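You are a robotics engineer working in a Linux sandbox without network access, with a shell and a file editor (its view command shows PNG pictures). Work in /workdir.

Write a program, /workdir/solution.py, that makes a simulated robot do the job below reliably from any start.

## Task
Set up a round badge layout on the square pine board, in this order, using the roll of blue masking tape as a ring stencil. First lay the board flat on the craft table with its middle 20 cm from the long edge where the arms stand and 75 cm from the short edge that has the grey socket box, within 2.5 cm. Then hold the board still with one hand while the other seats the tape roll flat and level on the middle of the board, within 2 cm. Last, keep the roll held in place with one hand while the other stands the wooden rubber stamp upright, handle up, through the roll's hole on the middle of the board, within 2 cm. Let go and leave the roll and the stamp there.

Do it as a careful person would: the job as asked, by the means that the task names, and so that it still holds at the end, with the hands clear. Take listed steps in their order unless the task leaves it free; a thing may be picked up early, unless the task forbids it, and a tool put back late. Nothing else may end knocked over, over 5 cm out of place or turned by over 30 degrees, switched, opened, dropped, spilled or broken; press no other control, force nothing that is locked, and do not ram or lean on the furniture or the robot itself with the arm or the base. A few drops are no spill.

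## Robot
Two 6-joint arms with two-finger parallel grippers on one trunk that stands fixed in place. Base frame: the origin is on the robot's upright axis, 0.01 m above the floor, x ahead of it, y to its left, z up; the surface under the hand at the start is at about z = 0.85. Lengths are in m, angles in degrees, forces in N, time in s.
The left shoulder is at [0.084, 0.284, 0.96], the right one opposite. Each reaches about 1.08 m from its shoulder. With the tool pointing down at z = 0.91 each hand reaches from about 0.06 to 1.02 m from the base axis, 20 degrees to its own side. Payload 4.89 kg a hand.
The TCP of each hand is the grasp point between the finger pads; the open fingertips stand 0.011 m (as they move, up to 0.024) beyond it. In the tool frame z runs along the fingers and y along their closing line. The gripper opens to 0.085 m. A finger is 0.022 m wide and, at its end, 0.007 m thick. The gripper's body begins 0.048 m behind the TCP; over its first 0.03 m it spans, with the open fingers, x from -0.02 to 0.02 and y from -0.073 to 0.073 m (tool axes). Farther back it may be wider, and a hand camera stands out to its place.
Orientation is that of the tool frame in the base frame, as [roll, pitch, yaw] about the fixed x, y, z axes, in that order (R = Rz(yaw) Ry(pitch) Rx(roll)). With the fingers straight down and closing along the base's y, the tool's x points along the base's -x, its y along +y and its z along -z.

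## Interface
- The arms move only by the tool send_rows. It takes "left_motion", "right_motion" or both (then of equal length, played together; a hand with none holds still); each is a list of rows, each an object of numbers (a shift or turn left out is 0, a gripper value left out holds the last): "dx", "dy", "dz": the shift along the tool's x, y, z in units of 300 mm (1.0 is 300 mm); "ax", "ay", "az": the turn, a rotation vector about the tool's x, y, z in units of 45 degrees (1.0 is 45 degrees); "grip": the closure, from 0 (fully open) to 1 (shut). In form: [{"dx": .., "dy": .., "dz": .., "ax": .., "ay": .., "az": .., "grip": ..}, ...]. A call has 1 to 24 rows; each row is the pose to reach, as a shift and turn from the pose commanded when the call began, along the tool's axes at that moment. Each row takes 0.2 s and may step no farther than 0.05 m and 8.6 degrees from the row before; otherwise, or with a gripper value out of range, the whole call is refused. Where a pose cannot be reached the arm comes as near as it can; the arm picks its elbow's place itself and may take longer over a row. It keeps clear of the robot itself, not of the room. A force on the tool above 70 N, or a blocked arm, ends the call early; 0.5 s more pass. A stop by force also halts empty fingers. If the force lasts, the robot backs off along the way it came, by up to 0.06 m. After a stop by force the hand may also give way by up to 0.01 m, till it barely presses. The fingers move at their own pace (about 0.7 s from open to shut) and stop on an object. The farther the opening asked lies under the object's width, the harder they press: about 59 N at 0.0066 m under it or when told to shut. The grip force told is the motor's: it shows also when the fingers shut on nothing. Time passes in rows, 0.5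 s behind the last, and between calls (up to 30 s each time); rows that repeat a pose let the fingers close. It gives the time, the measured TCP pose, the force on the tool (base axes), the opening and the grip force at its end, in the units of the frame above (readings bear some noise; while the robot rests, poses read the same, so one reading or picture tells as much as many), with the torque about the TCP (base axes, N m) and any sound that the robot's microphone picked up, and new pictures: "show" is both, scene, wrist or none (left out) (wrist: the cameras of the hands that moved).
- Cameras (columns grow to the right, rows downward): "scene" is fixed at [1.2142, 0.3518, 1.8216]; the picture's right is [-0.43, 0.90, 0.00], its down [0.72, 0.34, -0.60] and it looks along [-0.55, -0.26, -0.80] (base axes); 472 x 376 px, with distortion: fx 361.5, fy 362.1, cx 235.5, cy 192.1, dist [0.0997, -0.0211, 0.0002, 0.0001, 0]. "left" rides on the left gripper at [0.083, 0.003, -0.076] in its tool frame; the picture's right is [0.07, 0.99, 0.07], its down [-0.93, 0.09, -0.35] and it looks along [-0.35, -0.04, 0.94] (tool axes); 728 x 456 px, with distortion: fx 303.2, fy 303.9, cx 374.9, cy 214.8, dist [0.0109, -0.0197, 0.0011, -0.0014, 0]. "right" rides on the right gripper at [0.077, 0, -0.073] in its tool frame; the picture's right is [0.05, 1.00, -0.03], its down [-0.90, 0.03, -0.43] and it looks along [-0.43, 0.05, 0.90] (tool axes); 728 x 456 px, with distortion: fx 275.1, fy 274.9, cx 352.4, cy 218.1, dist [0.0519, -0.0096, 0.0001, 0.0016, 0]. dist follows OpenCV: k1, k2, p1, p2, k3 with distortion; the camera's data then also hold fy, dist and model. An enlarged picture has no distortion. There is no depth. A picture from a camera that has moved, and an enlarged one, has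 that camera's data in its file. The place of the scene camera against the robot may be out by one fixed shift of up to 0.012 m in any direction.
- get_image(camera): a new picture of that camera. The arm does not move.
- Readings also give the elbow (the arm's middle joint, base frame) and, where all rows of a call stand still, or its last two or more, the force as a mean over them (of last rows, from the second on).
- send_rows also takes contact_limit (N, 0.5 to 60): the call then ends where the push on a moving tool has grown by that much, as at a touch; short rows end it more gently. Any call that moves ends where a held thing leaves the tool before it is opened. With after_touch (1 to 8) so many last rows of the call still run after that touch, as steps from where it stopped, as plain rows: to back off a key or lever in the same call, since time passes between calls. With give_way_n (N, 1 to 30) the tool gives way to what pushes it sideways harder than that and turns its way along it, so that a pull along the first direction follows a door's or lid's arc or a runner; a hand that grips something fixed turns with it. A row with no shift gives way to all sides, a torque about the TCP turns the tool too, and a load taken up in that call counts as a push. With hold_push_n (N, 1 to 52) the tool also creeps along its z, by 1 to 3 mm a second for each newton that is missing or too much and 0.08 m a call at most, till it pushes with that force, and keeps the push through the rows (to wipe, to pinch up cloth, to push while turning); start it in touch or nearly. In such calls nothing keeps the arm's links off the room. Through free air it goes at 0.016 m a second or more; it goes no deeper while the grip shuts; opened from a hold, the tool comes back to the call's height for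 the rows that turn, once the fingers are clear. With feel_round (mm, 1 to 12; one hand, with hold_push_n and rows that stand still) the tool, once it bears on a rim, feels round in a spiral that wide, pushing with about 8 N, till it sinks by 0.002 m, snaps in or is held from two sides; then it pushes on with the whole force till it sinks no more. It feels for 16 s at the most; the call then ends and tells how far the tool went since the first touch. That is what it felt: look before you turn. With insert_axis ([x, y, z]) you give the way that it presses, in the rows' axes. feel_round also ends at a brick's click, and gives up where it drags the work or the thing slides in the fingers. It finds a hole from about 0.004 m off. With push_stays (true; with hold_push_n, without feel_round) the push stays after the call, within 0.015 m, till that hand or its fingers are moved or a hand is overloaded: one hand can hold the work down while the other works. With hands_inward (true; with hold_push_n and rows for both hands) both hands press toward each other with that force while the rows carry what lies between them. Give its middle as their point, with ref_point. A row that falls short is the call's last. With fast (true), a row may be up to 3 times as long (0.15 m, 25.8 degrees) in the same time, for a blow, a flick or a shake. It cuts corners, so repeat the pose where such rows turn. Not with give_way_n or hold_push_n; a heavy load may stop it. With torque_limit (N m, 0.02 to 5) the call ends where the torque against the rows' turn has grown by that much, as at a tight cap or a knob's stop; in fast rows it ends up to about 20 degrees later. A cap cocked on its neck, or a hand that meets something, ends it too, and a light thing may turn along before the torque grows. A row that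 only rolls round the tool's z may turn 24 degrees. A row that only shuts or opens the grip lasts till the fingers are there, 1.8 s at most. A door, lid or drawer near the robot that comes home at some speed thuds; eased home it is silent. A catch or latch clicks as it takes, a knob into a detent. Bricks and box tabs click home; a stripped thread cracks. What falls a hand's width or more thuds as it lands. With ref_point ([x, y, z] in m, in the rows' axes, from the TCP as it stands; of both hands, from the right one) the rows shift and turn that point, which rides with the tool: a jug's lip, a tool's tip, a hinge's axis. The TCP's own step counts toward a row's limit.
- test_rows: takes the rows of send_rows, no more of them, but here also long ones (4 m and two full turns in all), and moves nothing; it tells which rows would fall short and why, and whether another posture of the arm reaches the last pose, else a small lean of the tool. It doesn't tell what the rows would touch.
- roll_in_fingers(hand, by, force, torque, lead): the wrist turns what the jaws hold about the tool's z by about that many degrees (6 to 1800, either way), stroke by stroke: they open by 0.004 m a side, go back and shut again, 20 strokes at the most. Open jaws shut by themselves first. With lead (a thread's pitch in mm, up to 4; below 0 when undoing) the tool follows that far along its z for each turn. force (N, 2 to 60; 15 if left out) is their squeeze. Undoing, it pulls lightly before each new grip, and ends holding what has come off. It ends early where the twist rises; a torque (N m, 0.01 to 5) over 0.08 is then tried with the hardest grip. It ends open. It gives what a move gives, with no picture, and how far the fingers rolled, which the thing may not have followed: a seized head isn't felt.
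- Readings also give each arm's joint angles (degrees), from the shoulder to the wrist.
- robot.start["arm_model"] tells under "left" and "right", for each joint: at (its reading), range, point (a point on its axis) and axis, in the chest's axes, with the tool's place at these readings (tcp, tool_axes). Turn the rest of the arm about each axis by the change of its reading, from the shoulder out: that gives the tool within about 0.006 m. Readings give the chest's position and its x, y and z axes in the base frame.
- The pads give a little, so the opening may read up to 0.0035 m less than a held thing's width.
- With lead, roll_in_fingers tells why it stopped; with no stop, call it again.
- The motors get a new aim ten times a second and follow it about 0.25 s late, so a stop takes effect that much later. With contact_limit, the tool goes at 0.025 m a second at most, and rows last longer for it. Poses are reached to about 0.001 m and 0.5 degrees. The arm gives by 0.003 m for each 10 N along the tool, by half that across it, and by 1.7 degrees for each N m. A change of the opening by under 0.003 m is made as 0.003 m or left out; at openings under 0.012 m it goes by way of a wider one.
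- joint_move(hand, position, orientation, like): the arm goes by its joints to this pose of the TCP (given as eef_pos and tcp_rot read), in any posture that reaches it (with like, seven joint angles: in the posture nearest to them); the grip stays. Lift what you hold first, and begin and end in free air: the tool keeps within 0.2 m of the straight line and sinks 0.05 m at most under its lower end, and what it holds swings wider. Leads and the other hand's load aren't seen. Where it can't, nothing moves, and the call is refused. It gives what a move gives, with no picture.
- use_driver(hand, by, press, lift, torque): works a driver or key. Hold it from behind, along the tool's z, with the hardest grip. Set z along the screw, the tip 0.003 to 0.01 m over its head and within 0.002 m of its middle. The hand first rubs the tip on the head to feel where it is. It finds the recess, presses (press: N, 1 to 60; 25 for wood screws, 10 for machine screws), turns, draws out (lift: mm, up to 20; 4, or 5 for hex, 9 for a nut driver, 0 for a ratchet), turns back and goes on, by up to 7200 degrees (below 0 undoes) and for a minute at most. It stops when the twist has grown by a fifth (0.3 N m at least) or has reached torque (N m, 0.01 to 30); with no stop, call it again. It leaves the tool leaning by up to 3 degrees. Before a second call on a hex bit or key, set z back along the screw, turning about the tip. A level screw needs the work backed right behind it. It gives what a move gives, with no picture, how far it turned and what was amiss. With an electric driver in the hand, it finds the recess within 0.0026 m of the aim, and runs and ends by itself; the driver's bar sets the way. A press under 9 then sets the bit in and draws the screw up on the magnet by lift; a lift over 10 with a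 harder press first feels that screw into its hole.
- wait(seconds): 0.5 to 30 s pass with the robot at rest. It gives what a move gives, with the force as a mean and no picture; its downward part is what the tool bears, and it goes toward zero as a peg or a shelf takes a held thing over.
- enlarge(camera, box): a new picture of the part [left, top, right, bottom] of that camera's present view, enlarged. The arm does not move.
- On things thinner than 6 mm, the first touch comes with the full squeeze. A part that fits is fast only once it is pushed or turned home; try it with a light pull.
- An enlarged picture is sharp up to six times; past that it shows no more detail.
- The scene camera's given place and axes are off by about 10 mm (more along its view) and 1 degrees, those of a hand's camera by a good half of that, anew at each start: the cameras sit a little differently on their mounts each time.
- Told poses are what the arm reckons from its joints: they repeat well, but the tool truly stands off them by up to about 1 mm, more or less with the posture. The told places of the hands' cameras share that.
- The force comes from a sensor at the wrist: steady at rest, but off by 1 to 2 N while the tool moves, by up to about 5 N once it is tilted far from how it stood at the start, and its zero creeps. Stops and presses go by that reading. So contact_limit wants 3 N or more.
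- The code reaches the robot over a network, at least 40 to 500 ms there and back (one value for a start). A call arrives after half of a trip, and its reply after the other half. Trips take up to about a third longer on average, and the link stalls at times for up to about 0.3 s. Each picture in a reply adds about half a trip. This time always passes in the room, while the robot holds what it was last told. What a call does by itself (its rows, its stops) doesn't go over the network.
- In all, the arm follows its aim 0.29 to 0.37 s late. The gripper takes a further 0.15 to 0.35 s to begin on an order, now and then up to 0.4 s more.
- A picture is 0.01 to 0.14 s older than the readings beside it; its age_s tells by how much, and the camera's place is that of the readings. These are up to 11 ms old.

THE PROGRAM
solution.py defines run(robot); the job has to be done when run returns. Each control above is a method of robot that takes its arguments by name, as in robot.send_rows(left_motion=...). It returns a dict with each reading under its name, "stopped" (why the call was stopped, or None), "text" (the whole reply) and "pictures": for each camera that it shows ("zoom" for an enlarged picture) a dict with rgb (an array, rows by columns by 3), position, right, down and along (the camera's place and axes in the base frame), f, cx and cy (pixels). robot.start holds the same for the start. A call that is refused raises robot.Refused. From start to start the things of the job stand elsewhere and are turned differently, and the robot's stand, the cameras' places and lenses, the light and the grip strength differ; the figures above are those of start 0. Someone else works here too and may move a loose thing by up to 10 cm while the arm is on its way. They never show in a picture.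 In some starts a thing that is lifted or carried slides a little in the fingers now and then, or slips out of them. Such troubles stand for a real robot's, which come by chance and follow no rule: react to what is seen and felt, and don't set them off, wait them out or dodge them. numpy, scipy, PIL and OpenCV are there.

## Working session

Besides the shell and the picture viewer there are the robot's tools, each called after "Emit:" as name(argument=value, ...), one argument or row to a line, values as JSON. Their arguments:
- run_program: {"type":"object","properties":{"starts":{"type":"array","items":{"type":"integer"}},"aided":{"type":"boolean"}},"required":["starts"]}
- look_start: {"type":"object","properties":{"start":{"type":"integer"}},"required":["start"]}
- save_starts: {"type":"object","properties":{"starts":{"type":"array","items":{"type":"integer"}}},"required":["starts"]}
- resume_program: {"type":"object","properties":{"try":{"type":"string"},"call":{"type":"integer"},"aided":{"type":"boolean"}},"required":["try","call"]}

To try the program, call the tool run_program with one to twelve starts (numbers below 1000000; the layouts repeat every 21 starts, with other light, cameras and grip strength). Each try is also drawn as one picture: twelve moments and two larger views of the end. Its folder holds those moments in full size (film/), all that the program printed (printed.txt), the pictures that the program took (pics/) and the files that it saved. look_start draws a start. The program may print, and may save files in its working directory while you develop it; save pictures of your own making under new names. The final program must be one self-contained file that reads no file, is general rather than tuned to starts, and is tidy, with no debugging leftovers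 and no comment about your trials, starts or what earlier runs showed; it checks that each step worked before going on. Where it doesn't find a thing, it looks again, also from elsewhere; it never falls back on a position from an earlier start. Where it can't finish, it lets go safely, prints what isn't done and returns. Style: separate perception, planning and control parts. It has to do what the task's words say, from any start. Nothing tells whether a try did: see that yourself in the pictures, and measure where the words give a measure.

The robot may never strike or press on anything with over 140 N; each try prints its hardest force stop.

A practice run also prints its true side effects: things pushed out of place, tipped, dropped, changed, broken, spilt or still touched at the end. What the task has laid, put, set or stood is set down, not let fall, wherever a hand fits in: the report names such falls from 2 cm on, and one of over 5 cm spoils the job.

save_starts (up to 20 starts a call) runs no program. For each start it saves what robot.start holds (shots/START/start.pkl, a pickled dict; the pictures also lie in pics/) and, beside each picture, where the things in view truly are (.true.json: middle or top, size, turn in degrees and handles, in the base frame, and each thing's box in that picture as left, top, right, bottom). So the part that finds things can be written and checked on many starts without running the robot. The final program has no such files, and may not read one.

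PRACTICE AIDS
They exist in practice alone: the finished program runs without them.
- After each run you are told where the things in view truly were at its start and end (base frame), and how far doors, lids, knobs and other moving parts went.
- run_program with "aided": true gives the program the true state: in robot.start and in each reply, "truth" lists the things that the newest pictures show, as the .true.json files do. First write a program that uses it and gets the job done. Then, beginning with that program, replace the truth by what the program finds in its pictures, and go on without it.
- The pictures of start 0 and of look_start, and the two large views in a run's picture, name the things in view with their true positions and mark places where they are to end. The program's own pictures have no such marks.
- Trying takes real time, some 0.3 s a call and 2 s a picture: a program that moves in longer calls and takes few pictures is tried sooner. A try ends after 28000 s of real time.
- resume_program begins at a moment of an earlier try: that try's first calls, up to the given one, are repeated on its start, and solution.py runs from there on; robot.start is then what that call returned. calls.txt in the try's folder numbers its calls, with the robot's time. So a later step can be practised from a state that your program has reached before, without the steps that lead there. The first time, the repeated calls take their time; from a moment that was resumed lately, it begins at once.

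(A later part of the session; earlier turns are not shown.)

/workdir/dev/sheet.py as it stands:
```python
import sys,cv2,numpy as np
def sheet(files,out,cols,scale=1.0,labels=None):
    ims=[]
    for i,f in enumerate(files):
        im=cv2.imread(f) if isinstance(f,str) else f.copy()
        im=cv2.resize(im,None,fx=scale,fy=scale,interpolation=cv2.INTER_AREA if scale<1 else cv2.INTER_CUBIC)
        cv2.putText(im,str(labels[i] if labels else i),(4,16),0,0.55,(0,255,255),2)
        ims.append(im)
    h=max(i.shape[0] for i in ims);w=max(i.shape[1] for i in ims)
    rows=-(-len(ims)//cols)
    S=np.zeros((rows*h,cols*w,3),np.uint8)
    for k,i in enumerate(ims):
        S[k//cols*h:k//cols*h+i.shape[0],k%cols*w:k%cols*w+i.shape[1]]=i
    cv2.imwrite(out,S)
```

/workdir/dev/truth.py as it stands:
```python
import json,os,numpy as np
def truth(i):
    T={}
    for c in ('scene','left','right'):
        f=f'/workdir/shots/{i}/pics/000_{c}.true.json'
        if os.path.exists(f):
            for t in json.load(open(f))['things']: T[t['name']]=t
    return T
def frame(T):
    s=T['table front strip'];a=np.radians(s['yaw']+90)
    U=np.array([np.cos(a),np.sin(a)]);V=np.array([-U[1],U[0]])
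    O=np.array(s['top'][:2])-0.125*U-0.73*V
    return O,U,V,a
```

View /workdir/view/a.png

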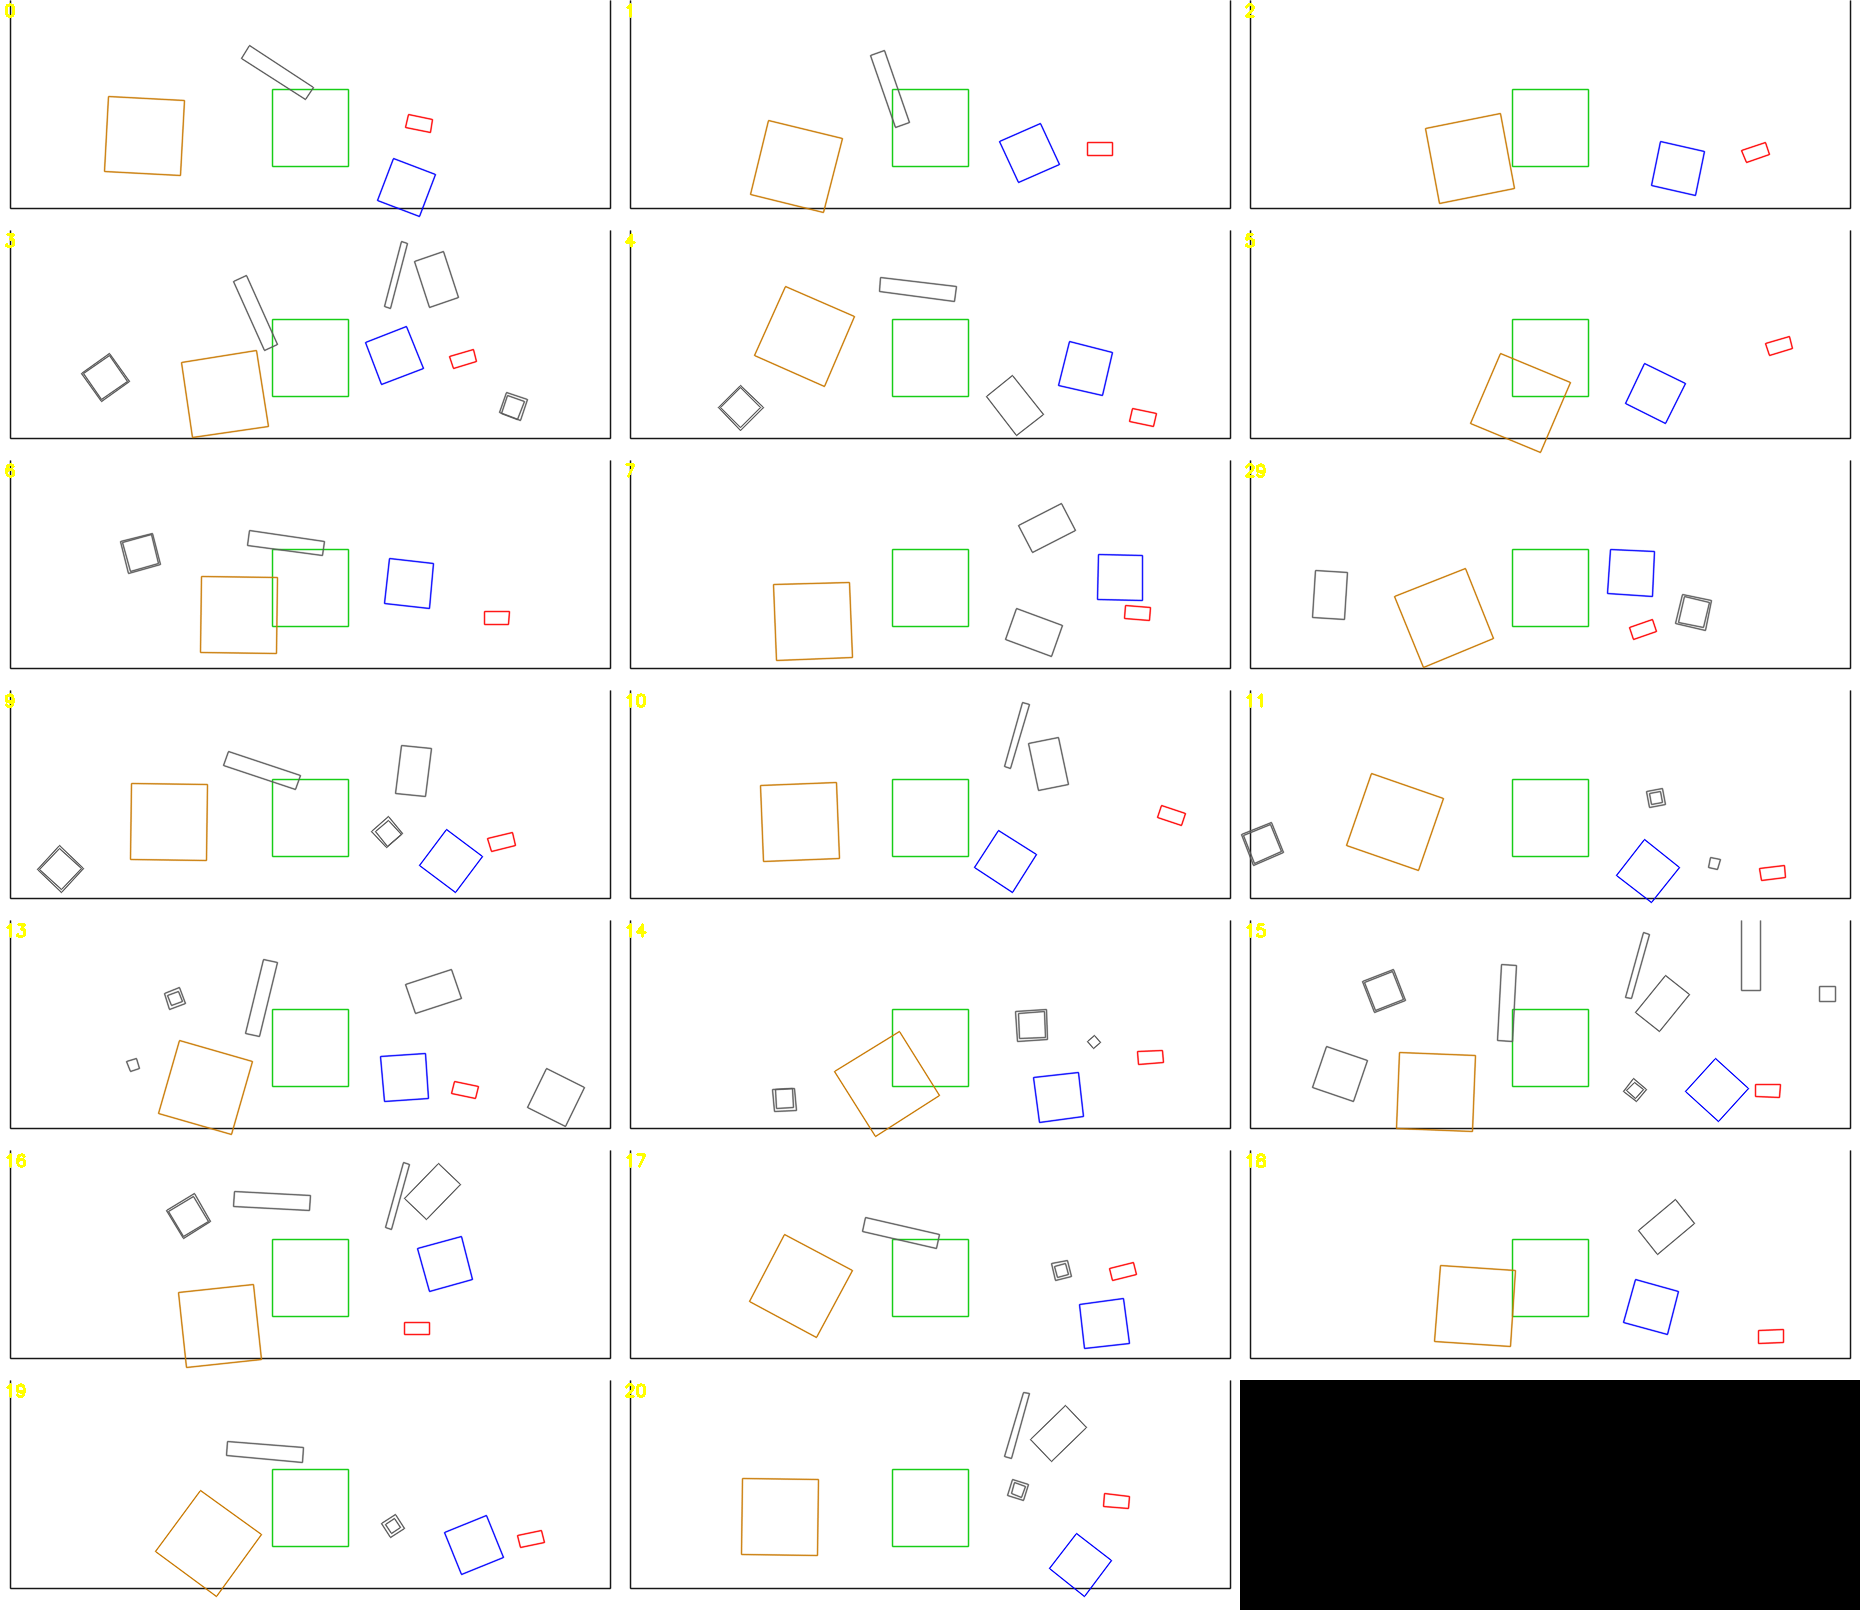

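```bash
cd /workdir
cat > dev/base.py <<'E'
import numpy as np, pickle, time
from scipy.spatial.transform import Rotation as Rot
DOWN=np.diag([-1.,1,-1])
def rz(a): return Rot.from_euler('z',a,degrees=True).as_matrix()
def ry(a): return Rot.from_euler('y',a,degrees=True).as_matrix()
def rx(a): return Rot.from_euler('x',a,degrees=True).as_matrix()
class B:
    def __init__(s,robot):
        s.r=robot;s.s=robot.start;s.T={};s.upd(robot.start);s.shots=[]
        s.cmd={h:s.pose(h) for h in('left','right')}
    def upd(s,r):
        if 'left_eef_pos' in r: s.s=r
        for t in r.get('truth',[]) or []: s.T[t['name']]=t
    def pose(s,h): return np.array(s.s[h+'_eef_pos']),Rot.from_euler('xyz',s.s[h+'_tcp_rot'],degrees=True).as_matrix()
    def go(s,step=0.04,grip=None,hold=0,pr=True,**kw):
        tg={h:kw.pop(h) for h in('left','right') if h in kw}
        n=1
        st={h:s.cmd[h] for h in tg}
        for h,(p,R) in tg.items():
            n=max(n,np.linalg.norm(p-st[h][0])/step,np.degrees(Rot.from_matrix(st[h][1].T@R).magnitude())/7)
        n=int(np.ceil(n))
        ts=[(k+1)/n for k in range(n)]+[1]*hold
        for c in range(0,len(ts),24):
            a={};last={}
            for h,(p,R) in tg.items():
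                p0,R0=s.cmd[h];rows=[]
                for t in ts[c:c+24]:
                    pp=st[h][0]+t*(np.array(p)-st[h][0]);RR=st[h][1]@Rot.from_rotvec(t*Rot.from_matrix(st[h][1].T@R).as_rotvec()).as_matrix()
                    d=R0.T@(pp-p0)/.3;w=Rot.from_matrix(R0.T@RR).as_rotvec(degrees=True)/45
                    row=dict(zip(('dx','dy','dz','ax','ay','az'),map(float,[*d,*w])))
                    if grip is not None: row['grip']=grip
                    rows.append(row)
                a[h+'_motion']=rows;last[h]=(pp,RR)
            r=s.r.send_rows(**a,**kw);s.upd(r)
            if pr:
                for h in tg:
                    p,R=s.pose(h)
                    print(r['time_s'],h,p,'err',((p-last[h][0])*1000).round(1),Rot.from_matrix(R@last[h][1].T).as_rotvec(degrees=True).round(2),'F',r[h+'_ft_force'],'w',r[h+'_width'],'q',r[h+'_joint angles'],r['stopped'])
            if r['stopped'] or 'hold_push_n' in kw:
                for h in tg: s.cmd[h]=s.pose(h)
                if r['stopped']: return r
            else: s.cmd.update(last)
        return r
    def shot(s,h,tag=''):
        r=s.r.get_image(camera=h);s.upd(r)
        p=dict(r['pictures'][h]);p['hand']=h;p['tag']=tag
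        if h!='scene': p['tool']=s.pose(h)
        p['truth']=dict(s.T)
        s.shots.append(p);return p
    def save(s): pickle.dump(s.shots,open('shots.pkl','wb'))
E
cat dev/base.py > solution.py; cat >> solution.py <<'E'
def run(robot):
    import os
    print(os.getcwd(),os.cpu_count(),type(robot.start['truth']))
    b=B(robot);A=np.array
    T=b.T
    z=T['table front strip']['top'][2]
    for (l,ly),(r,ry_) in [(((.62,.25),0),((.62,-.15),0)),(((.72,.55),0),((.62,-.45),0)),(((.8,.7),60),((.78,-.62),-40)),(((.88,.45),-70),((.88,-.42),70)),(((.88,.25),-70),((.88,-.15),-70))]:
        b.go(left=(A([*l,1.22]),rz(ly)@DOWN),right=(A([*r,1.22]),rz(ry_)@DOWN))
        b.shot('left');b.shot('right')
        print(b.pose('left')[0],b.pose('right')[0])
    r=robot.get_image(camera='scene');print(r.keys(),r['text'])
    s=A(T['rubber stamp']['centre'])
    b.go(right=(A([s[0]+.02,s[1],1.2]),DOWN),left=(A([.6,.35,1.2]),DOWN))
    b.go(right=(A([s[0]-.02,s[1],z+.13]),DOWN))
    b.shot('right')
    r=robot.enlarge(camera='right',box=[250,120,490,330]);print(r['text'],{k:(v if k!='rgb' else v.shape) for k,v in r['pictures']['zoom'].items()})
    b.go(right=(A([s[0]-.15,s[1],z+.04]),ry(-30)@DOWN))
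    b.shot('right')
    r=robot.enlarge(camera='right',box=[270,150,470,350])
    b.go(right=(A([s[0]-.15,s[1],1.2]),DOWN))
    s=A(T['masking tape']['centre'])
    b.go(right=(A([s[0]+.02,s[1],1.2]),DOWN))
    b.go(right=(A([s[0]+.02,s[1],z+.1]),DOWN))
    b.shot('right')
    b.go(right=(A([s[0]+.02,s[1],1.2]),DOWN))
    # drag test
    s=A(T['square pine plaque']['centre'])
    b.go(left=(A([s[0],s[1],z+.06]),DOWN))
    r=b.go(left=(A([s[0],s[1],z]),DOWN),step=.004,contact_limit=5);print(r['text'])
    r=robot.wait(seconds=.5);b.upd(r);print(r['left_eef_pos'],r['left_ft_force'])
    p=b.pose('left')[0]
    r=b.go(left=(p,DOWN),hold=2)
    r=b.go(left=(p+[0,-.05,0],DOWN),step=.01,hold_push_n=8);print(r['text'])
    b.shot('left');print(T['square pine plaque'])
    p=b.pose('left')[0]
    r=b.go(left=(p,rz(20)@DOWN),step=.01,hold_push_n=8)
    b.shot('left');print(T['square pine plaque'])
    b.go(left=(p+[0,0,.1],DOWN))
    b.save()
E
```

```text
(no output)
```

Emit:
run_program(
  starts=[1],
  aided=true,
)

```text
start 1: the program ran to its end; ended at 47 s after 37 calls; force stops 0; side effects: none; picture: runs/004_start1/film.png
truly, at the start (base frame, m): square pine plaque middle [0.738, 0.362, 0.858], turned 164.0 degrees; table front strip top [0.747, 0.007, 0.852], turned -92.0 degrees; masking tape middle [0.751, -0.222, 0.865], turned 112.0 degrees; rubber stamp middle [0.755, -0.399, 0.891], turned -93.0 degrees
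truly, at the end (base frame, m): square pine plaque middle [0.738, 0.362, 0.858], turned 164.0 degrees; table front strip top [0.747, 0.007, 0.852], turned -92.0 degrees; masking tape middle [0.751, -0.222, 0.865], turned 112.0 degrees; rubber stamp middle [0.755, -0.399, 0.891], turned -93.0 degrees; wide flat glue brush middle [0.923, 0.12, 0.859], turned 17.0 degrees
.4, 0.0, 74.3, 115.8, 90.1, -62.4] None
time_s: 36.3
left_eef_pos: [0.7591, 0.1576, 0.8671]
left_tcp_rot: [179.8, -0.1, 107.4]
left_ft_force: [0.2, 0.0, 0.4]
left_ft_torque: [-0.01, 0.04, 0.01]
left_width: 0.0851
left_grasp_force: 0.1
left_joint angles: [10.3, 41.4, 0.0, 74.3, 115.8, 90.1, -62.4]
left_elbow: [0.3351, 0.363, 1.279]
right_eef_pos: [0.7526, -0.0939, 1.2136]
right_tcp_rot: [179.8, 0.8, 170.4]
right_ft_force: [0.0, 0.1, -0.2]
right_ft_torque: [0.01, 0.0, 0.0]
right_width: 0.0851
right_grasp_force: 0.1
right_joint angles: [15.2, 52.2, 0.0, 1.2, 54.2, 90.1, 24.8]
right_elbow: [0.3821, -0.3249, 1.22]
left joints allow a turn about the tool's z of: [110.0, -230.0]
chest position: [-0.0001, 0.0001, 0.9601]
chest axes: [[1.0, 0.0, 0.0], [0.0, 1.0, 0.0], [0.0, 0.0, 1.0]]
[0.759, 0.1576, 0.8672] [0.2, 0.0, 0.6]
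39.6 left [0.5699 0.0767 0.8814] err [-189.1  -80.9   14.2] [  0.17  -0.13 -72.6 ] F [-0.4, 0.1, 0.0] w 0.0851 q [21.4, 24.6, 0.0, 100.0, 124.8, 90.1, -51.2] None
41.3 left [0.5227 0.0617 0.8668] err [-236.3  -45.9   -0.4] [  0.17  -0.13 -72.6 ] F [0.2, 0.2, 0.2] w 0.0851 q [24.6, 22.5, 0.0, 106.0, 128.7, 90.2, -48.0] None
time_s: 41.3
left_eef_pos: [0.5227, 0.0617, 0.8668]
left_tcp_rot: [179.8, 0.0, 107.4]
left_ft_force: [0.2, 0.2, 0.2]
left_ft_torque: [-0.03, 0.03, 0.02]
left_width: 0.0851
left_grasp_force: 0.1
left_joint angles: [24.6, 22.5, 0.0, 106.0, 128.7, 90.2, -48.0]
left_elbow: [0.2049, 0.3461, 1.353]
right_eef_pos: [0.7526, -0.0939, 1.2135]
right_tcp_rot: [179.8, 0.8, 170.4]
right_ft_force: [0.2, 0.3, 0.2]
right_ft_torque: [-0.02, 0.03, 0.0]
right_width: 0.0851
right_grasp_force: 0.0
right_joint angles: [15.2, 52.2, 0.0, 1.2, 54.2, 90.1, 24.8]
right_elbow: [0.3821, -0.3249, 1.22]
left joints allow a turn about the tool's z of: [120.0, -220.0]
chest position: [-0.0001, 0.0001, 0.9601]
chest axes: [[1.0, 0.0, 0.0], [0.0, 1.0, 0.0], [0.0, 0.0, 1.0]]
{'name': 'square pine plaque', 'centre': [0.738, 0.362, 0.858], 'size': [0.19, 0.19, 0.012], 'yaw': 164.0, 'tilt': 0, 'foot_top_z': [0.852, 0.864]}
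44.9 left [0.5222 0.062  0.827 ] err [ -0.5   0.3 -39.8] [ 0.13 -0.06  0.  ] F [-0.5, -0.1, 0.3] w 0.0851 q [24.5, 26.1, 0.0, 107.9, 134.1, 90.1, 44.5] None
{'name': 'square pine plaque', 'centre': [0.738, 0.362, 0.858], 'size': [0.19, 0.19, 0.012], 'yaw': 164.0, 'tilt': 0, 'foot_top_z': [0.852, 0.864]}
46.5 left [0.5229 0.0618 0.9668] err [0.2 0.1 0. ] [-0.  -0.1 -0.2] F [-0.3, 0.2, 0.3] w 0.0851 q [24.5, 15.3, 0.0, 99.0, 114.4, 90.1, 24.4] None
```

```bash
cd /workdir/runs/004_start1; ls . pics | head -70 | tr '\n' ' '; grep -E "err|^/|dict_keys|position'" printed.txt | cut -c1-230| head -24; head -5 calls.txt; cd ../../dev; python3 -c "
from sheet import *
import glob
f=sorted(glob.glob('../runs/004_start1/pics/*.png'))[3:13]
sheet(f,'../view/a.png',3,0.8,[x.split('/')[-1] for x in f])"
```

```text
.: calls.txt film film.png pics printed.txt shots.pkl solution.py  pics: 000_left.json 000_left.png 000_right.json 000_right.png 000_scene.json 000_scene.png 002_left.json 002_left.png 003_right.json 003_right.png 005_left.json 005_left.png 006_right.json 006_right.png 009_left.json 009_left.png 010_right.json 010_right.png 012_left.json 012_left.png 013_right.json 013_right.png 016_left.json 016_left.png 017_right.json 017_right.png 018_scene.json 018_scene.png 021_right.json 021_right.png 022_zoom.json 022_zoom.png 025_right.json 025_right.png 026_zoom.json 026_zoom.png 031_right.json 031_right.png 040_left.json 040_left.png 042_left.json 042_left.png /workdir/runs/004_start1 2 <class 'list'>
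1.5 left [0.6193 0.2506 1.2203] err [-0.7  0.6  0.3] [ 0. -0. -0.] F [0.0, 0.2, 0.5] w 0.0851 q [3.6, 11.8, 0.0, 65.6, 77.3, 90.0, 3.6] None
1.5 right [ 0.6198 -0.1502  1.22  ] err [-0.2 -0.2  0. ] [-0. -0.  0.] F [-0.5, -0.3, -0.7] w 0.0851 q [13.3, 17.4, 0.0, 58.3, 75.7, 90.0, 13.3] None
4.2 left [0.7198 0.5503 1.2192] err [-0.2  0.3 -0.8] [-0.1  0.  -0. ] F [0.4, 0.2, -0.1] w 0.0851 q [-22.7, 25.9, 0.0, 46.5, 72.3, 89.9, -22.7] None
4.2 right [ 0.6199 -0.4505  1.2202] err [-0.1 -0.5  0.2] [0.1 0.  0. ] F [0.1, 0.4, 0.4] w 0.0851 q [-17.0, 8.2, 0.0, 69.7, 77.9, 89.9, -17.0] None
6.6 left [0.7795 0.6617 1.219 ] err [-20.5 -38.3  -1. ] [  0.32  -0.24 -15.2 ] F [-0.2, 0.2, 0.2] w 0.0851 q [-28.7, 50.3, 0.0, 3.9, 54.6, 90.1, 16.1] None
6.6 right [ 0.7446 -0.5825  1.2194] err [-35.4  37.5  -0.6] [0.06 0.08 8.8 ] F [-0.2, -0.2, -0.1] w 0.0851 q [-24.4, 31.9, 0.0, 37.0, 68.9, 90.0, 6.9] None
11.4 left [0.7893 0.399  1.2192] err [-90.7 -51.   -0.8] [  0.24  -0.15 -15.2 ] F [0.2, 0.2, 0.0] w 0.0851 q [-8.9, 37.9, 0.0, 27.1, 65.2, 90.2, -94.0] None
11.4 right [ 0.8126 -0.369   1.22  ] err [-67.4  51.    0. ] [-0.34 -0.11  8.9 ] F [-0.6, -0.4, -0.1] w 0.0851 q [-6.3, 47.6, 0.0, 9.0, 56.9, 90.3, -85.1] None
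15.3 left [0.7495 0.2544 1.2184] err [-130.5    4.4   -1.6] [  0.24  -0.15 -15.6 ] F [-0.2, 0.1, 0.0] w 0.0851 q [2.7, 32.9, 0.0, 35.7, 68.8, 90.2, -82.9] None
15.3 right [ 0.7816 -0.1825  1.2187] err [-98.4 -32.5  -1.3] [ 0.   -0.44 50.9 ] F [0.0, 0.1, 0.5] w 0.0851 q [8.0, 51.1, 0.0, 2.4, 53.9, 89.9, 27.1] None
dict_keys(['stopped', 'text', 'taken', 'truth', 'pictures']) taken
17.0 left [0.7048 0.2855 1.2149] err [104.8 -64.5  14.9] [  0.17  -0.13 -72.6 ] F [-0.1, -0.1, 0.3] w 0.0851 q [0.1, 23.1, 0.0, 51.2, 74.5, 90.1, -72.5] None
17.0 right [ 0.7969 -0.2166  1.214 ] err [ 21.9 182.4  14. ] [ 0.15 -0.62 -9.5 ] F [0.1, -0.1, -0.3] w 0.0851 q [5.4, 52.0, 0.0, 1.6, 54.2, 90.0, 14.9] None
19.0 right [ 0.7597 -0.2088  0.9963] err [ 24.7 190.2  14.3] [ 0.15 -0.62 -9.6 ] F [0.1, 0.4, 0.3] w 0.0851 q [6.2, 33.1, 0.0, 68.5, 102.2, 90.0, 15.8] None
2.17 times; it has an f, cx and cy of its own {'position': array([ 0.675 , -0.1984,  1.0733]), 'right': array([ 0.2734,  0.9618, -0.0146]), 'down': array([ 0.8933, -0.2483,  0.3748]), 'along': array([ 0.3568, -0.1155, -0.927 ]), '
20.9 right [ 0.6332 -0.1872  0.9042] err [ 28.2 211.8  12.2] [ 0.1  -0.91 -9.5 ] F [-0.5, -0.6, 0.1] w 0.0851 q [14.2, 20.8, 0.0, 117.6, 167.1, 101.7, 20.7] None
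23.6 right [ 0.6288 -0.1882  1.213 ] err [ 23.8 210.8  13. ] [ 0.13 -0.81 -9.6 ] F [0.2, 0.0, 0.2] w 0.0851 q [9.6, 15.4, 0.0, 62.2, 78.4, 90.0, 19.2] None
25.5 right [ 0.7529 -0.0937  1.2134] err [-18.1 128.3  13.4] [ 0.13 -0.81 -9.6 ] F [-0.5, 0.2, 0.4] w 0.0851 q [15.2, 52.1, 0.0, 1.6, 54.5, 90.1, 24.8] None
27.6 right [ 0.756  -0.0932  0.9657] err [-15.  128.8  13.7] [ 0.14 -0.72 -9.6 ] F [0.6, 0.3, 0.4] w 0.0851 q [15.2, 39.6, 0.0, 62.3, 102.7, 90.1, 24.8] None
30.2 right [ 0.753  -0.0936  1.2136] err [-18.  128.4  13.6] [ 0.22 -0.92 -9.6 ] F [-0.1, 0.0, -0.4] w 0.0851 q [15.2, 51.9, 0.0, 1.9, 54.7, 90.1, 24.8] None
32.6 left [0.7589 0.1573 0.9266] err [  20.9 -204.7   14.6] [ 1.50e-01  2.00e-02 -7.26e+01] F [-0.3, 0.4, 0.0] w 0.0851 q [10.3, 38.2, 0.0, 70.5, 108.8, 90.2, -62.3] None
36.3 left [0.7591 0.1576 0.8671] err [  21.1 -204.4   15.1] [ 2.40e-01 -4.00e-02 -7.26e+01] F [0.2, 0.0, 0.4] w 0.0851 q [10.3, 41.4, 0.0, 74.3, 115.8, 90.1, -62.4] None
39.6 left [0.5699 0.0767 0.8814] err [-189.1  -80.9   14.2] [  0.17  -0.13 -72.6 ] F [-0.4, 0.1, 0.0] w 0.0851 q [21.4, 24.6, 0.0, 100.0, 124.8, 90.1, -51.2] None
1 1.5 s send_rows
2 1.6 s get_image
3 1.7 s get_image
4 4.2 s send_rows
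5 4.2 s get_image
```

View /workdir/view/a.png

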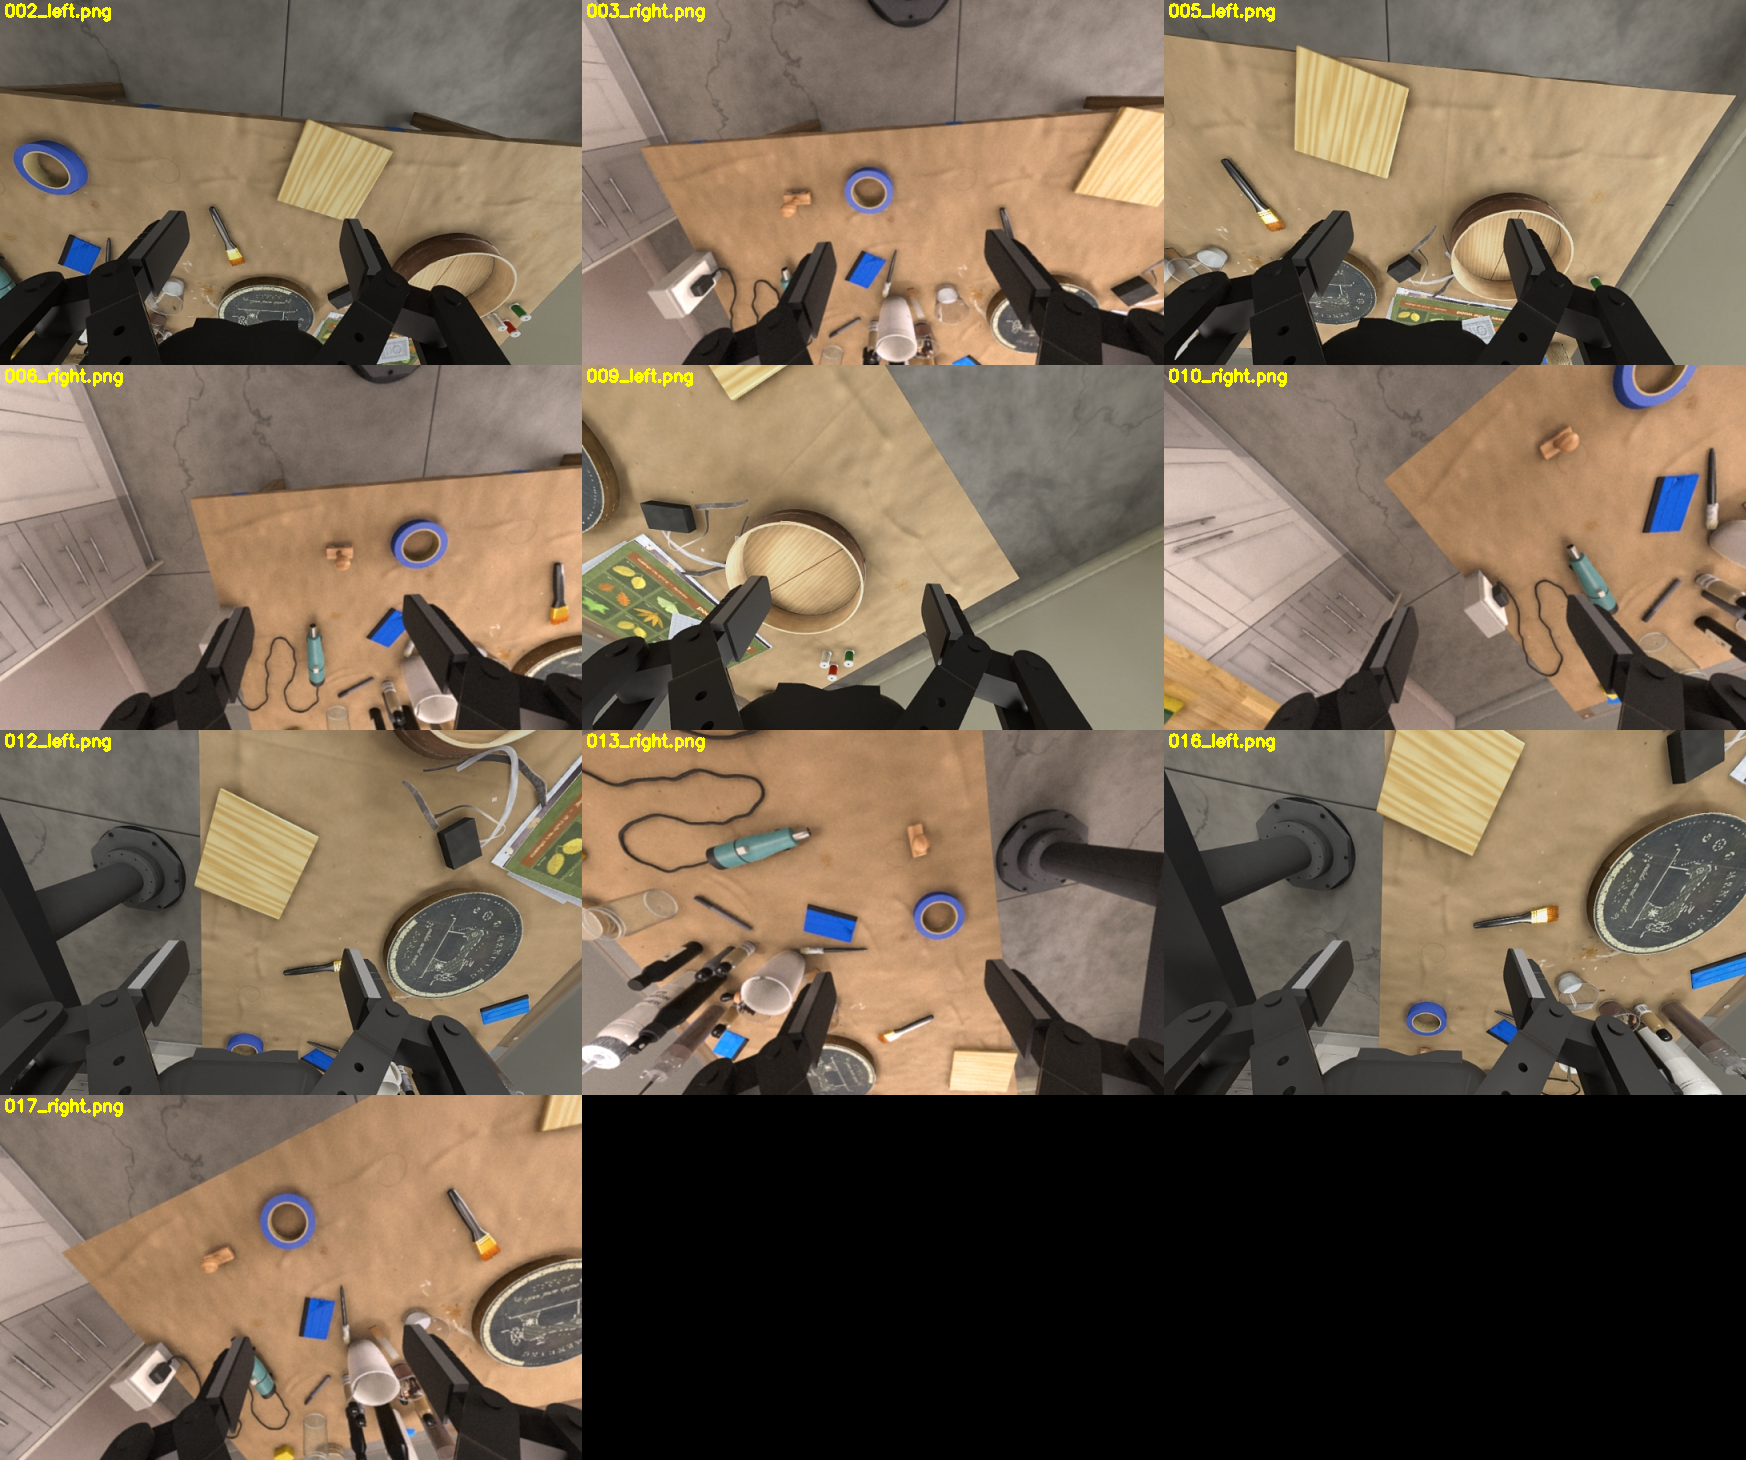

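```bash
cd /workdir; python3 - <<'E'
s=open('dev/base.py').read()
s=s.replace("            else: s.cmd.update(last)\n","""            else:
                for h in tg:
                    p,R=s.pose(h)
                    ok=np.linalg.norm(p-last[h][0])<.006 and Rot.from_matrix(R@last[h][1].T).magnitude()<.02
                    s.cmd[h]=last[h] if ok else (p,R)
""").replace("pr=True","pr=False").replace(",'q',r[h+'_joint angles']",",'T',r[h+'_ft_torque']")
open('dev/base.py','w').write(s)
E
cat dev/base.py > solution.py; cat >> solution.py <<'E'
def run(robot):
    b=B(robot);A=np.array
    T=b.T
    z=T['table front strip']['top'][2]
    s=A(T['square pine plaque']['centre'])
    def rep(t):
        b.shot('left');q=T['square pine plaque'];print('   ',t,((A(q['centre'])-s)*1000).round(),q['yaw'])
    b.go(left=(A([s[0],s[1],z+.2]),DOWN))
    b.go(left=(A([s[0],s[1],z+.04]),DOWN))
    rep('start')
    s=A(T['square pine plaque']['centre'])
    b.go(left=(A([s[0],s[1],z+.04]),DOWN))
    r=b.go(left=(A([s[0],s[1],z]),DOWN),step=.002,contact_limit=4,pr=True)
    r=robot.wait(seconds=.5);b.upd(r);print(z,r['left_eef_pos'],r['left_ft_force'])
    p=b.pose('left')[0]
    r=b.go(left=(p,DOWN),hold=5,hold_push_n=10,push_stays=True,pr=True)
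    p=b.pose('left')[0]
    r=b.go(left=(p+[0,-.05,0],DOWN),step=.008,hold_push_n=10,push_stays=True,pr=True)
    rep('drag -50')
    p=b.pose('left')[0]
    r=b.go(left=(p,rz(20)@DOWN),step=.01,hold_push_n=10,push_stays=True,pr=True)
    rep('turn 20')
    b.go(left=(p+[0,0,.1],DOWN))
    robot.enlarge(camera='scene',box=[100,0,472,300])
E
```

```text
(no output)
```

Emit:
run_program(
  starts=[0,4,9,10],
  aided=true,
)

```text
start 0: the program ran to its end; ended at 15 s after 13 calls; force stops 0; side effects: none; picture: runs/005_start0/film.png
truly, at the start (base frame, m): square pine plaque middle [0.699, 0.506, 0.856], turned -178.0 degrees; table front strip top [0.682, 0.07, 0.85], turned -85.0 degrees; masking tape middle [0.627, -0.156, 0.863], turned 164.0 degrees; rubber stamp middle [0.79, -0.175, 0.889], turned -97.0 degrees; wide flat glue brush middle [0.886, 0.19, 0.856], turned 62.0 degrees; short speckled paper offcut middle [0.906, 0.597, 0.85], its own corners [[0.956, 0.574, 0.85], [0.873, 0.62, 0.85], [0.855, 0.618, 0.85], [0.951, 0.564, 0.85]], 100% lying open
truly, at the end (base frame, m): square pine plaque middle [0.698, 0.457, 0.856], turned -165.0 degrees; table front strip top [0.682, 0.07, 0.85], turned -85.0 degrees; masking tape middle [0.627, -0.156, 0.863], turned 164.0 degrees; rubber stamp middle [0.79, -0.175, 0.889], turned -97.0 degrees; short speckled paper offcut middle [0.906, 0.597, 0.85], its own corners [[0.956, 0.574, 0.85], [0.873, 0.62, 0.85], [0.855, 0.618, 0.85], [0.951, 0.564, 0.85]], 100% lying open; sanding sponge middle [1.003, 0.554, 0.863]; wide flat glue brush middle [0.886, 0.19, 0.856], turned 62.0 degrees; thin paper offcut middle [1.021, 0.598, 0.85], its own corners [[1.04, 0.563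, 0.85], [1.078, 0.587, 0.851], [0.996, 0.617, 0.85], [0.937, 0.588, 0.851]], 100% lying open; curled white paper offcut middle [1.021, 0.649, 0.852], its own corners [[1.054, 0.553, 0.85], [1.069, 0.619, 0.85], [1.009, 0.702, 0.85], [0.934, 0.66, 0.85]], 100% lying open; round wooden cheese box middle [0.876, 0.804, 0.884], turned -85.0 degrees; long black paper offcut middle [0.999, 0.671, 0.852], its own corners [[1.116, 0.648, 0.858], [1.013, 0.695, 0.85], [0.882, 0.645, 0.85], [1.112, 0.642, 0.857]], 100% lying open; papered cheese box lid middle [1.115, 0.339, 0.865], turned -85.0 degrees
    start [0. 0. 0.] -178.0
7.4 left [0.6988 0.5062 0.8723] err [-0.2  0.2 22.3] [-0.1 -0.   0.1] F [0.2, 0.2, 1.5] w 0.0853 T [0.0, 0.01, 0.02] stopped in row 12 (left hand): the force on the tool changed by as much as was asked; the commanded pose now lies on the row's line, as far along as the tool got
0.85 [0.6988, 0.5062, 0.8723] [0.2, -0.3, 0.6]
10.3 left [0.6988 0.5062 0.8722] err [ 0.   0.  -0.1] [-0.1 -0.   0.1] F [-2.1, -0.2, 11.3] w 0.0856 T [-0.08, 0.11, 0.01] None
12.4 left [0.6995 0.458  0.8719] err [ 0.7  1.8 -0.3] [ 0.5 -0.1 -0.3] F [0.6, 4.7, 9.2] w 0.0861 T [-0.04, 0.12, -0.03] None
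    drag -50 [  1. -46.   0.] -178.0
13.8 left [0.7    0.4564 0.8717] err [ 0.5 -1.6 -0.2] [-0.13  0.06 -0.2 ] F [0.5, 0.7, 9.4] w 0.0864 T [-0.06, 0.02, -0.25] None
    turn 20 [ -1. -49.   0.] -165.0

start 4: the program ran to its end; ended at 16 s after 13 calls; force stops 0; side effects: none; picture: runs/005_start4/film.png
truly, at the start (base frame, m): square pine plaque middle [0.805, 0.446, 0.861], turned 71.0 degrees; table front strip top [0.705, 0.103, 0.855], turned -85.0 degrees; masking tape middle [0.785, -0.261, 0.867], turned -98.0 degrees; rubber stamp middle [0.676, -0.414, 0.894], turned -97.0 degrees; mug middle [0.678, -0.092, 0.906], turned -137.0 degrees; lid middle [0.613, 0.59, 0.958], turned -130.0 degrees; tea tin middle [0.613, 0.59, 0.909], turned -130.0 degrees
truly, at the end (base frame, m): square pine plaque middle [0.804, 0.396, 0.861], turned 77.0 degrees; table front strip top [0.705, 0.103, 0.855], turned -85.0 degrees; masking tape middle [0.785, -0.261, 0.867], turned -98.0 degrees; rubber stamp middle [0.676, -0.414, 0.894], turned -97.0 degrees; mug middle [0.678, -0.092, 0.906], turned -137.0 degrees; lid middle [0.613, 0.59, 0.958], turned -130.0 degrees; wide flat glue brush middle [0.947, 0.175, 0.861], turned 88.0 degrees; tea tin middle [0.613, 0.59, 0.909], turned -130.0 degrees; short speckled paper offcut middle [0.928, 0.631, 0.855], its own corners [[0.978, 0.608, 0.855], [0.895, 0.654, 0.855], [0.878, 0.651, 0.855], [0.973, 0.598, 0.855]], 100% lying open; papered cheese box lid middle [1.138, 0.373, 0.87], turned -85.0 degrees; wood stain tin middle [0.668, 0.756, 0.914], turned -45.0 degrees; curled white paper offcut middle [1.043, 0.683, 0.857], its own corners [[1.076, 0.587, 0.855], [1.092, 0.653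, 0.855], [1.031, 0.736, 0.855], [0.956, 0.693, 0.855]], 100% lying open; long black paper offcut middle [1.022, 0.705, 0.856], its own corners [[1.138, 0.682, 0.862], [1.035, 0.729, 0.855], [0.904, 0.678, 0.855], [1.134, 0.676, 0.862]], 100% lying open; clear glue cup middle [1.075, 0.081, 0.886], turned -58.0 degrees
    start [0. 0. 0.] 71.0
7.6 left [0.8051 0.446  0.8778] err [ 0.1  0.  22.8] [-0.  0. -0.] F [-0.2, 0.9, 0.7] w 0.0853 T [-0.12, -0.02, 0.03] stopped in row 12 (left hand): the force on the tool changed by as much as was asked; the commanded pose now lies on the row's line, as far along as the tool got
0.855 [0.8051, 0.446, 0.8778] [-0.4, 0.9, 0.7]
10.7 left [0.8051 0.446  0.8777] err [ 0.   0.  -0.1] [-0.  -0.1 -0. ] F [-2.7, 0.6, 10.1] w 0.0855 T [-0.14, 0.01, 0.03] None
12.8 left [0.8058 0.3976 0.8776] err [ 0.7  1.6 -0.1] [ 0.2 -0.1  0. ] F [-0.8, 3.4, 9.5] w 0.0855 T [-0.04, 0.04, -0.01] None
    drag -50 [  1. -48.   0.] 71.0
14.3 left [0.8054 0.3962 0.8774] err [-0.4 -1.4 -0.2] [-0.13  0.06 -0.2 ] F [0.0, 0.5, 9.5] w 0.0855 T [-0.04, -0.05, -0.16] None
    turn 20 [ -1. -50.   0.] 77.0

start 9: the program ran to its end; ended at 20 s after 13 calls; force stops 0; side effects: none; picture: runs/005_start9/film.png
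truly, at the start (base frame, m): square pine plaque middle [0.796, 0.382, 0.87], turned -179.0 degrees; table front strip top [0.744, 0.008, 0.864], turned -88.0 degrees; masking tape middle [0.723, -0.326, 0.876], turned -35.0 degrees; rubber stamp middle [0.775, -0.45, 0.903], turned -74.0 degrees; stain bottle nozzle cap middle [0.787, -0.166, 1.04], turned 133.0 degrees; brown stain squeeze bottle middle [0.789, -0.164, 0.944], turned 133.0 degrees; dark blue felt squeegee middle [0.945, -0.223, 0.866], turned -95.0 degrees
truly, at the end (base frame, m): square pine plaque middle [0.796, 0.336, 0.87], turned -178.0 degrees; table front strip top [0.744, 0.008, 0.864], turned -88.0 degrees; masking tape middle [0.723, -0.326, 0.876], turned -35.0 degrees; rubber stamp middle [0.775, -0.45, 0.903], turned -74.0 degrees; stain bottle nozzle cap middle [0.787, -0.166, 1.04], turned 133.0 degrees; wide flat glue brush middle [0.933, 0.155, 0.87], turned 74.0 degrees; brown stain squeeze bottle middle [0.789, -0.164, 0.944], turned 133.0 degrees; short speckled paper offcut middle [0.995, 0.523, 0.864], its own corners [[1.044, 0.498, 0.864], [0.963, 0.548, 0.864], [0.945, 0.546, 0.864], [1.038, 0.488, 0.864]], 100% lying open; sanding sponge middle [1.089, 0.475, 0.876]; lid middle [0.669, 0.649, 0.972], turned 139.0 degrees; tea tin middle [0.669, 0.649, 0.921], turned 139.0 degrees; thin paper offcut middle [1.109, 0.518, 0.864], its own corners [[1.127, 0.482, 0.864], [1.166, 0.504, 0.864], [1.086, 0.539, 0.864], [1.026, 0.513, 0.864]], 100% lying open; dark blue felt squeegee middle [0.945, -0.223, 0.866], turned -95.0 degrees; papered cheese box lid middle [1.191, 0.255, 0.879], turned -88.0 degrees; curled white paper offcut middle [1.113, 0.569, 0.865], its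 own corners [[1.14, 0.472, 0.864], [1.159, 0.536, 0.864], [1.103, 0.623, 0.864], [1.026, 0.585, 0.864]], 100% lying open; long black paper offcut middle [1.092, 0.592, 0.865], its own corners [[1.208, 0.563, 0.87], [1.107, 0.616, 0.864], [0.973, 0.572, 0.864], [1.203, 0.558, 0.87]], 100% lying open
    start [0. 0. 0.] -179.0
9.2 left [0.7961 0.3826 0.8869] err [ 0.1  0.6 22.9] [ 0.  -0.1  0. ] F [0.1, 0.0, 0.4] w 0.0851 T [0.01, 0.0, 0.0] stopped in row 11 (left hand): the force on the tool changed by as much as was asked; the commanded pose now lies on the row's line, as far along as the tool got
0.864 [0.796, 0.3826, 0.887] [0.2, 0.0, 0.0]
12.7 left [0.796  0.3826 0.8868] err [ 0.   0.  -0.2] [ 0.  -0.2  0. ] F [-2.3, -0.1, 9.9] w 0.0857 T [-0.01, 0.07, 0.03] None
15.1 left [0.7967 0.3343 0.8864] err [ 0.7  1.7 -0.4] [ 0.6 -0.1  0.1] F [0.0, 4.8, 9.2] w 0.086 T [0.21, 0.03, 0.03] None
    drag -50 [  1. -46.   0.] -178.0
17.2 left [0.7962 0.332  0.8856] err [-0.5 -2.3 -0.8] [-0.57  0.11 -0.5 ] F [-0.7, -0.8, 9.7] w 0.0864 T [-0.07, -0.07, -0.25] None
    turn 20 [  0. -46.   0.] -178.0

start 10: the program ran to its end; ended at 16 s after 13 calls; force stops 0; side effects: none; picture: runs/005_start10/film.png
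truly, at the start (base frame, m): square pine plaque middle [0.771, 0.35, 0.859], turned 88.0 degrees; table front strip top [0.682, 0.01, 0.853], turned -94.0 degrees; masking tape middle [0.637, -0.156, 0.865], turned -127.0 degrees; rubber stamp middle [0.723, -0.578, 0.892], turned -113.0 degrees; dark blue felt squeegee middle [0.872, -0.281, 0.855], turned -82.0 degrees
truly, at the end (base frame, m): square pine plaque middle [0.684, 0.37, 0.859], turned 88.0 degrees; table front strip top [0.682, 0.01, 0.853], turned -94.0 degrees; masking tape middle [0.637, -0.156, 0.865], turned -127.0 degrees; rubber stamp middle [0.723, -0.578, 0.892], turned -113.0 degrees; wide flat glue brush middle [0.922, 0.082, 0.859], turned 32.0 degrees; short speckled paper offcut middle [0.982, 0.498, 0.853], its own corners [[1.029, 0.468, 0.853], [0.953, 0.526, 0.853], [0.936, 0.526, 0.853], [1.022, 0.458, 0.853]], 100% lying open; dark blue felt squeegee middle [0.872, -0.281, 0.855], turned -82.0 degrees; sanding sponge middle [1.072, 0.441, 0.865]; thin paper offcut middle [1.096, 0.481, 0.853], its own corners [[1.11, 0.443, 0.853], [1.151, 0.462, 0.853], [1.075, 0.504, 0.853], [1.012, 0.485, 0.853]], 100% lying open
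    start [-58.  13.   0.] 88.0
8.1 left [0.7128 0.3627 0.8752] err [-0.2 -0.3 22.2] [0. 0. 0.] F [0.2, -0.5, 0.7] w 0.0851 T [0.08, 0.01, 0.02] stopped in row 12 (left hand): the force on the tool changed by as much as was asked; the commanded pose now lies on the row's line, as far along as the tool got
0.853 [0.7128, 0.3628, 0.8752] [0.1, -0.3, 0.1]
11.1 left [0.7128 0.3627 0.8751] err [ 0.  -0.1 -0.1] [ 0.  -0.1  0. ] F [-2.4, -0.1, 10.8] w 0.0857 T [0.04, 0.1, 0.04] None
13.2 left [0.7136 0.3164 0.8742] err [ 0.8  3.7 -0.9] [ 0.9 -0.1  0. ] F [0.3, 6.1, 11.0] w 0.0865 T [0.44, 0.14, -0.02] None
    drag -50 [-29.   7.  -1.] 88.0
14.7 left [0.7141 0.3138 0.8743] err [ 0.5 -2.6  0.1] [-0.94 -0.34 -0.6 ] F [0.3, -0.4, 10.0] w 0.0865 T [-0.01, -0.05, -0.2] None
    turn 20 [-29.   7.   0.] 88.0
```

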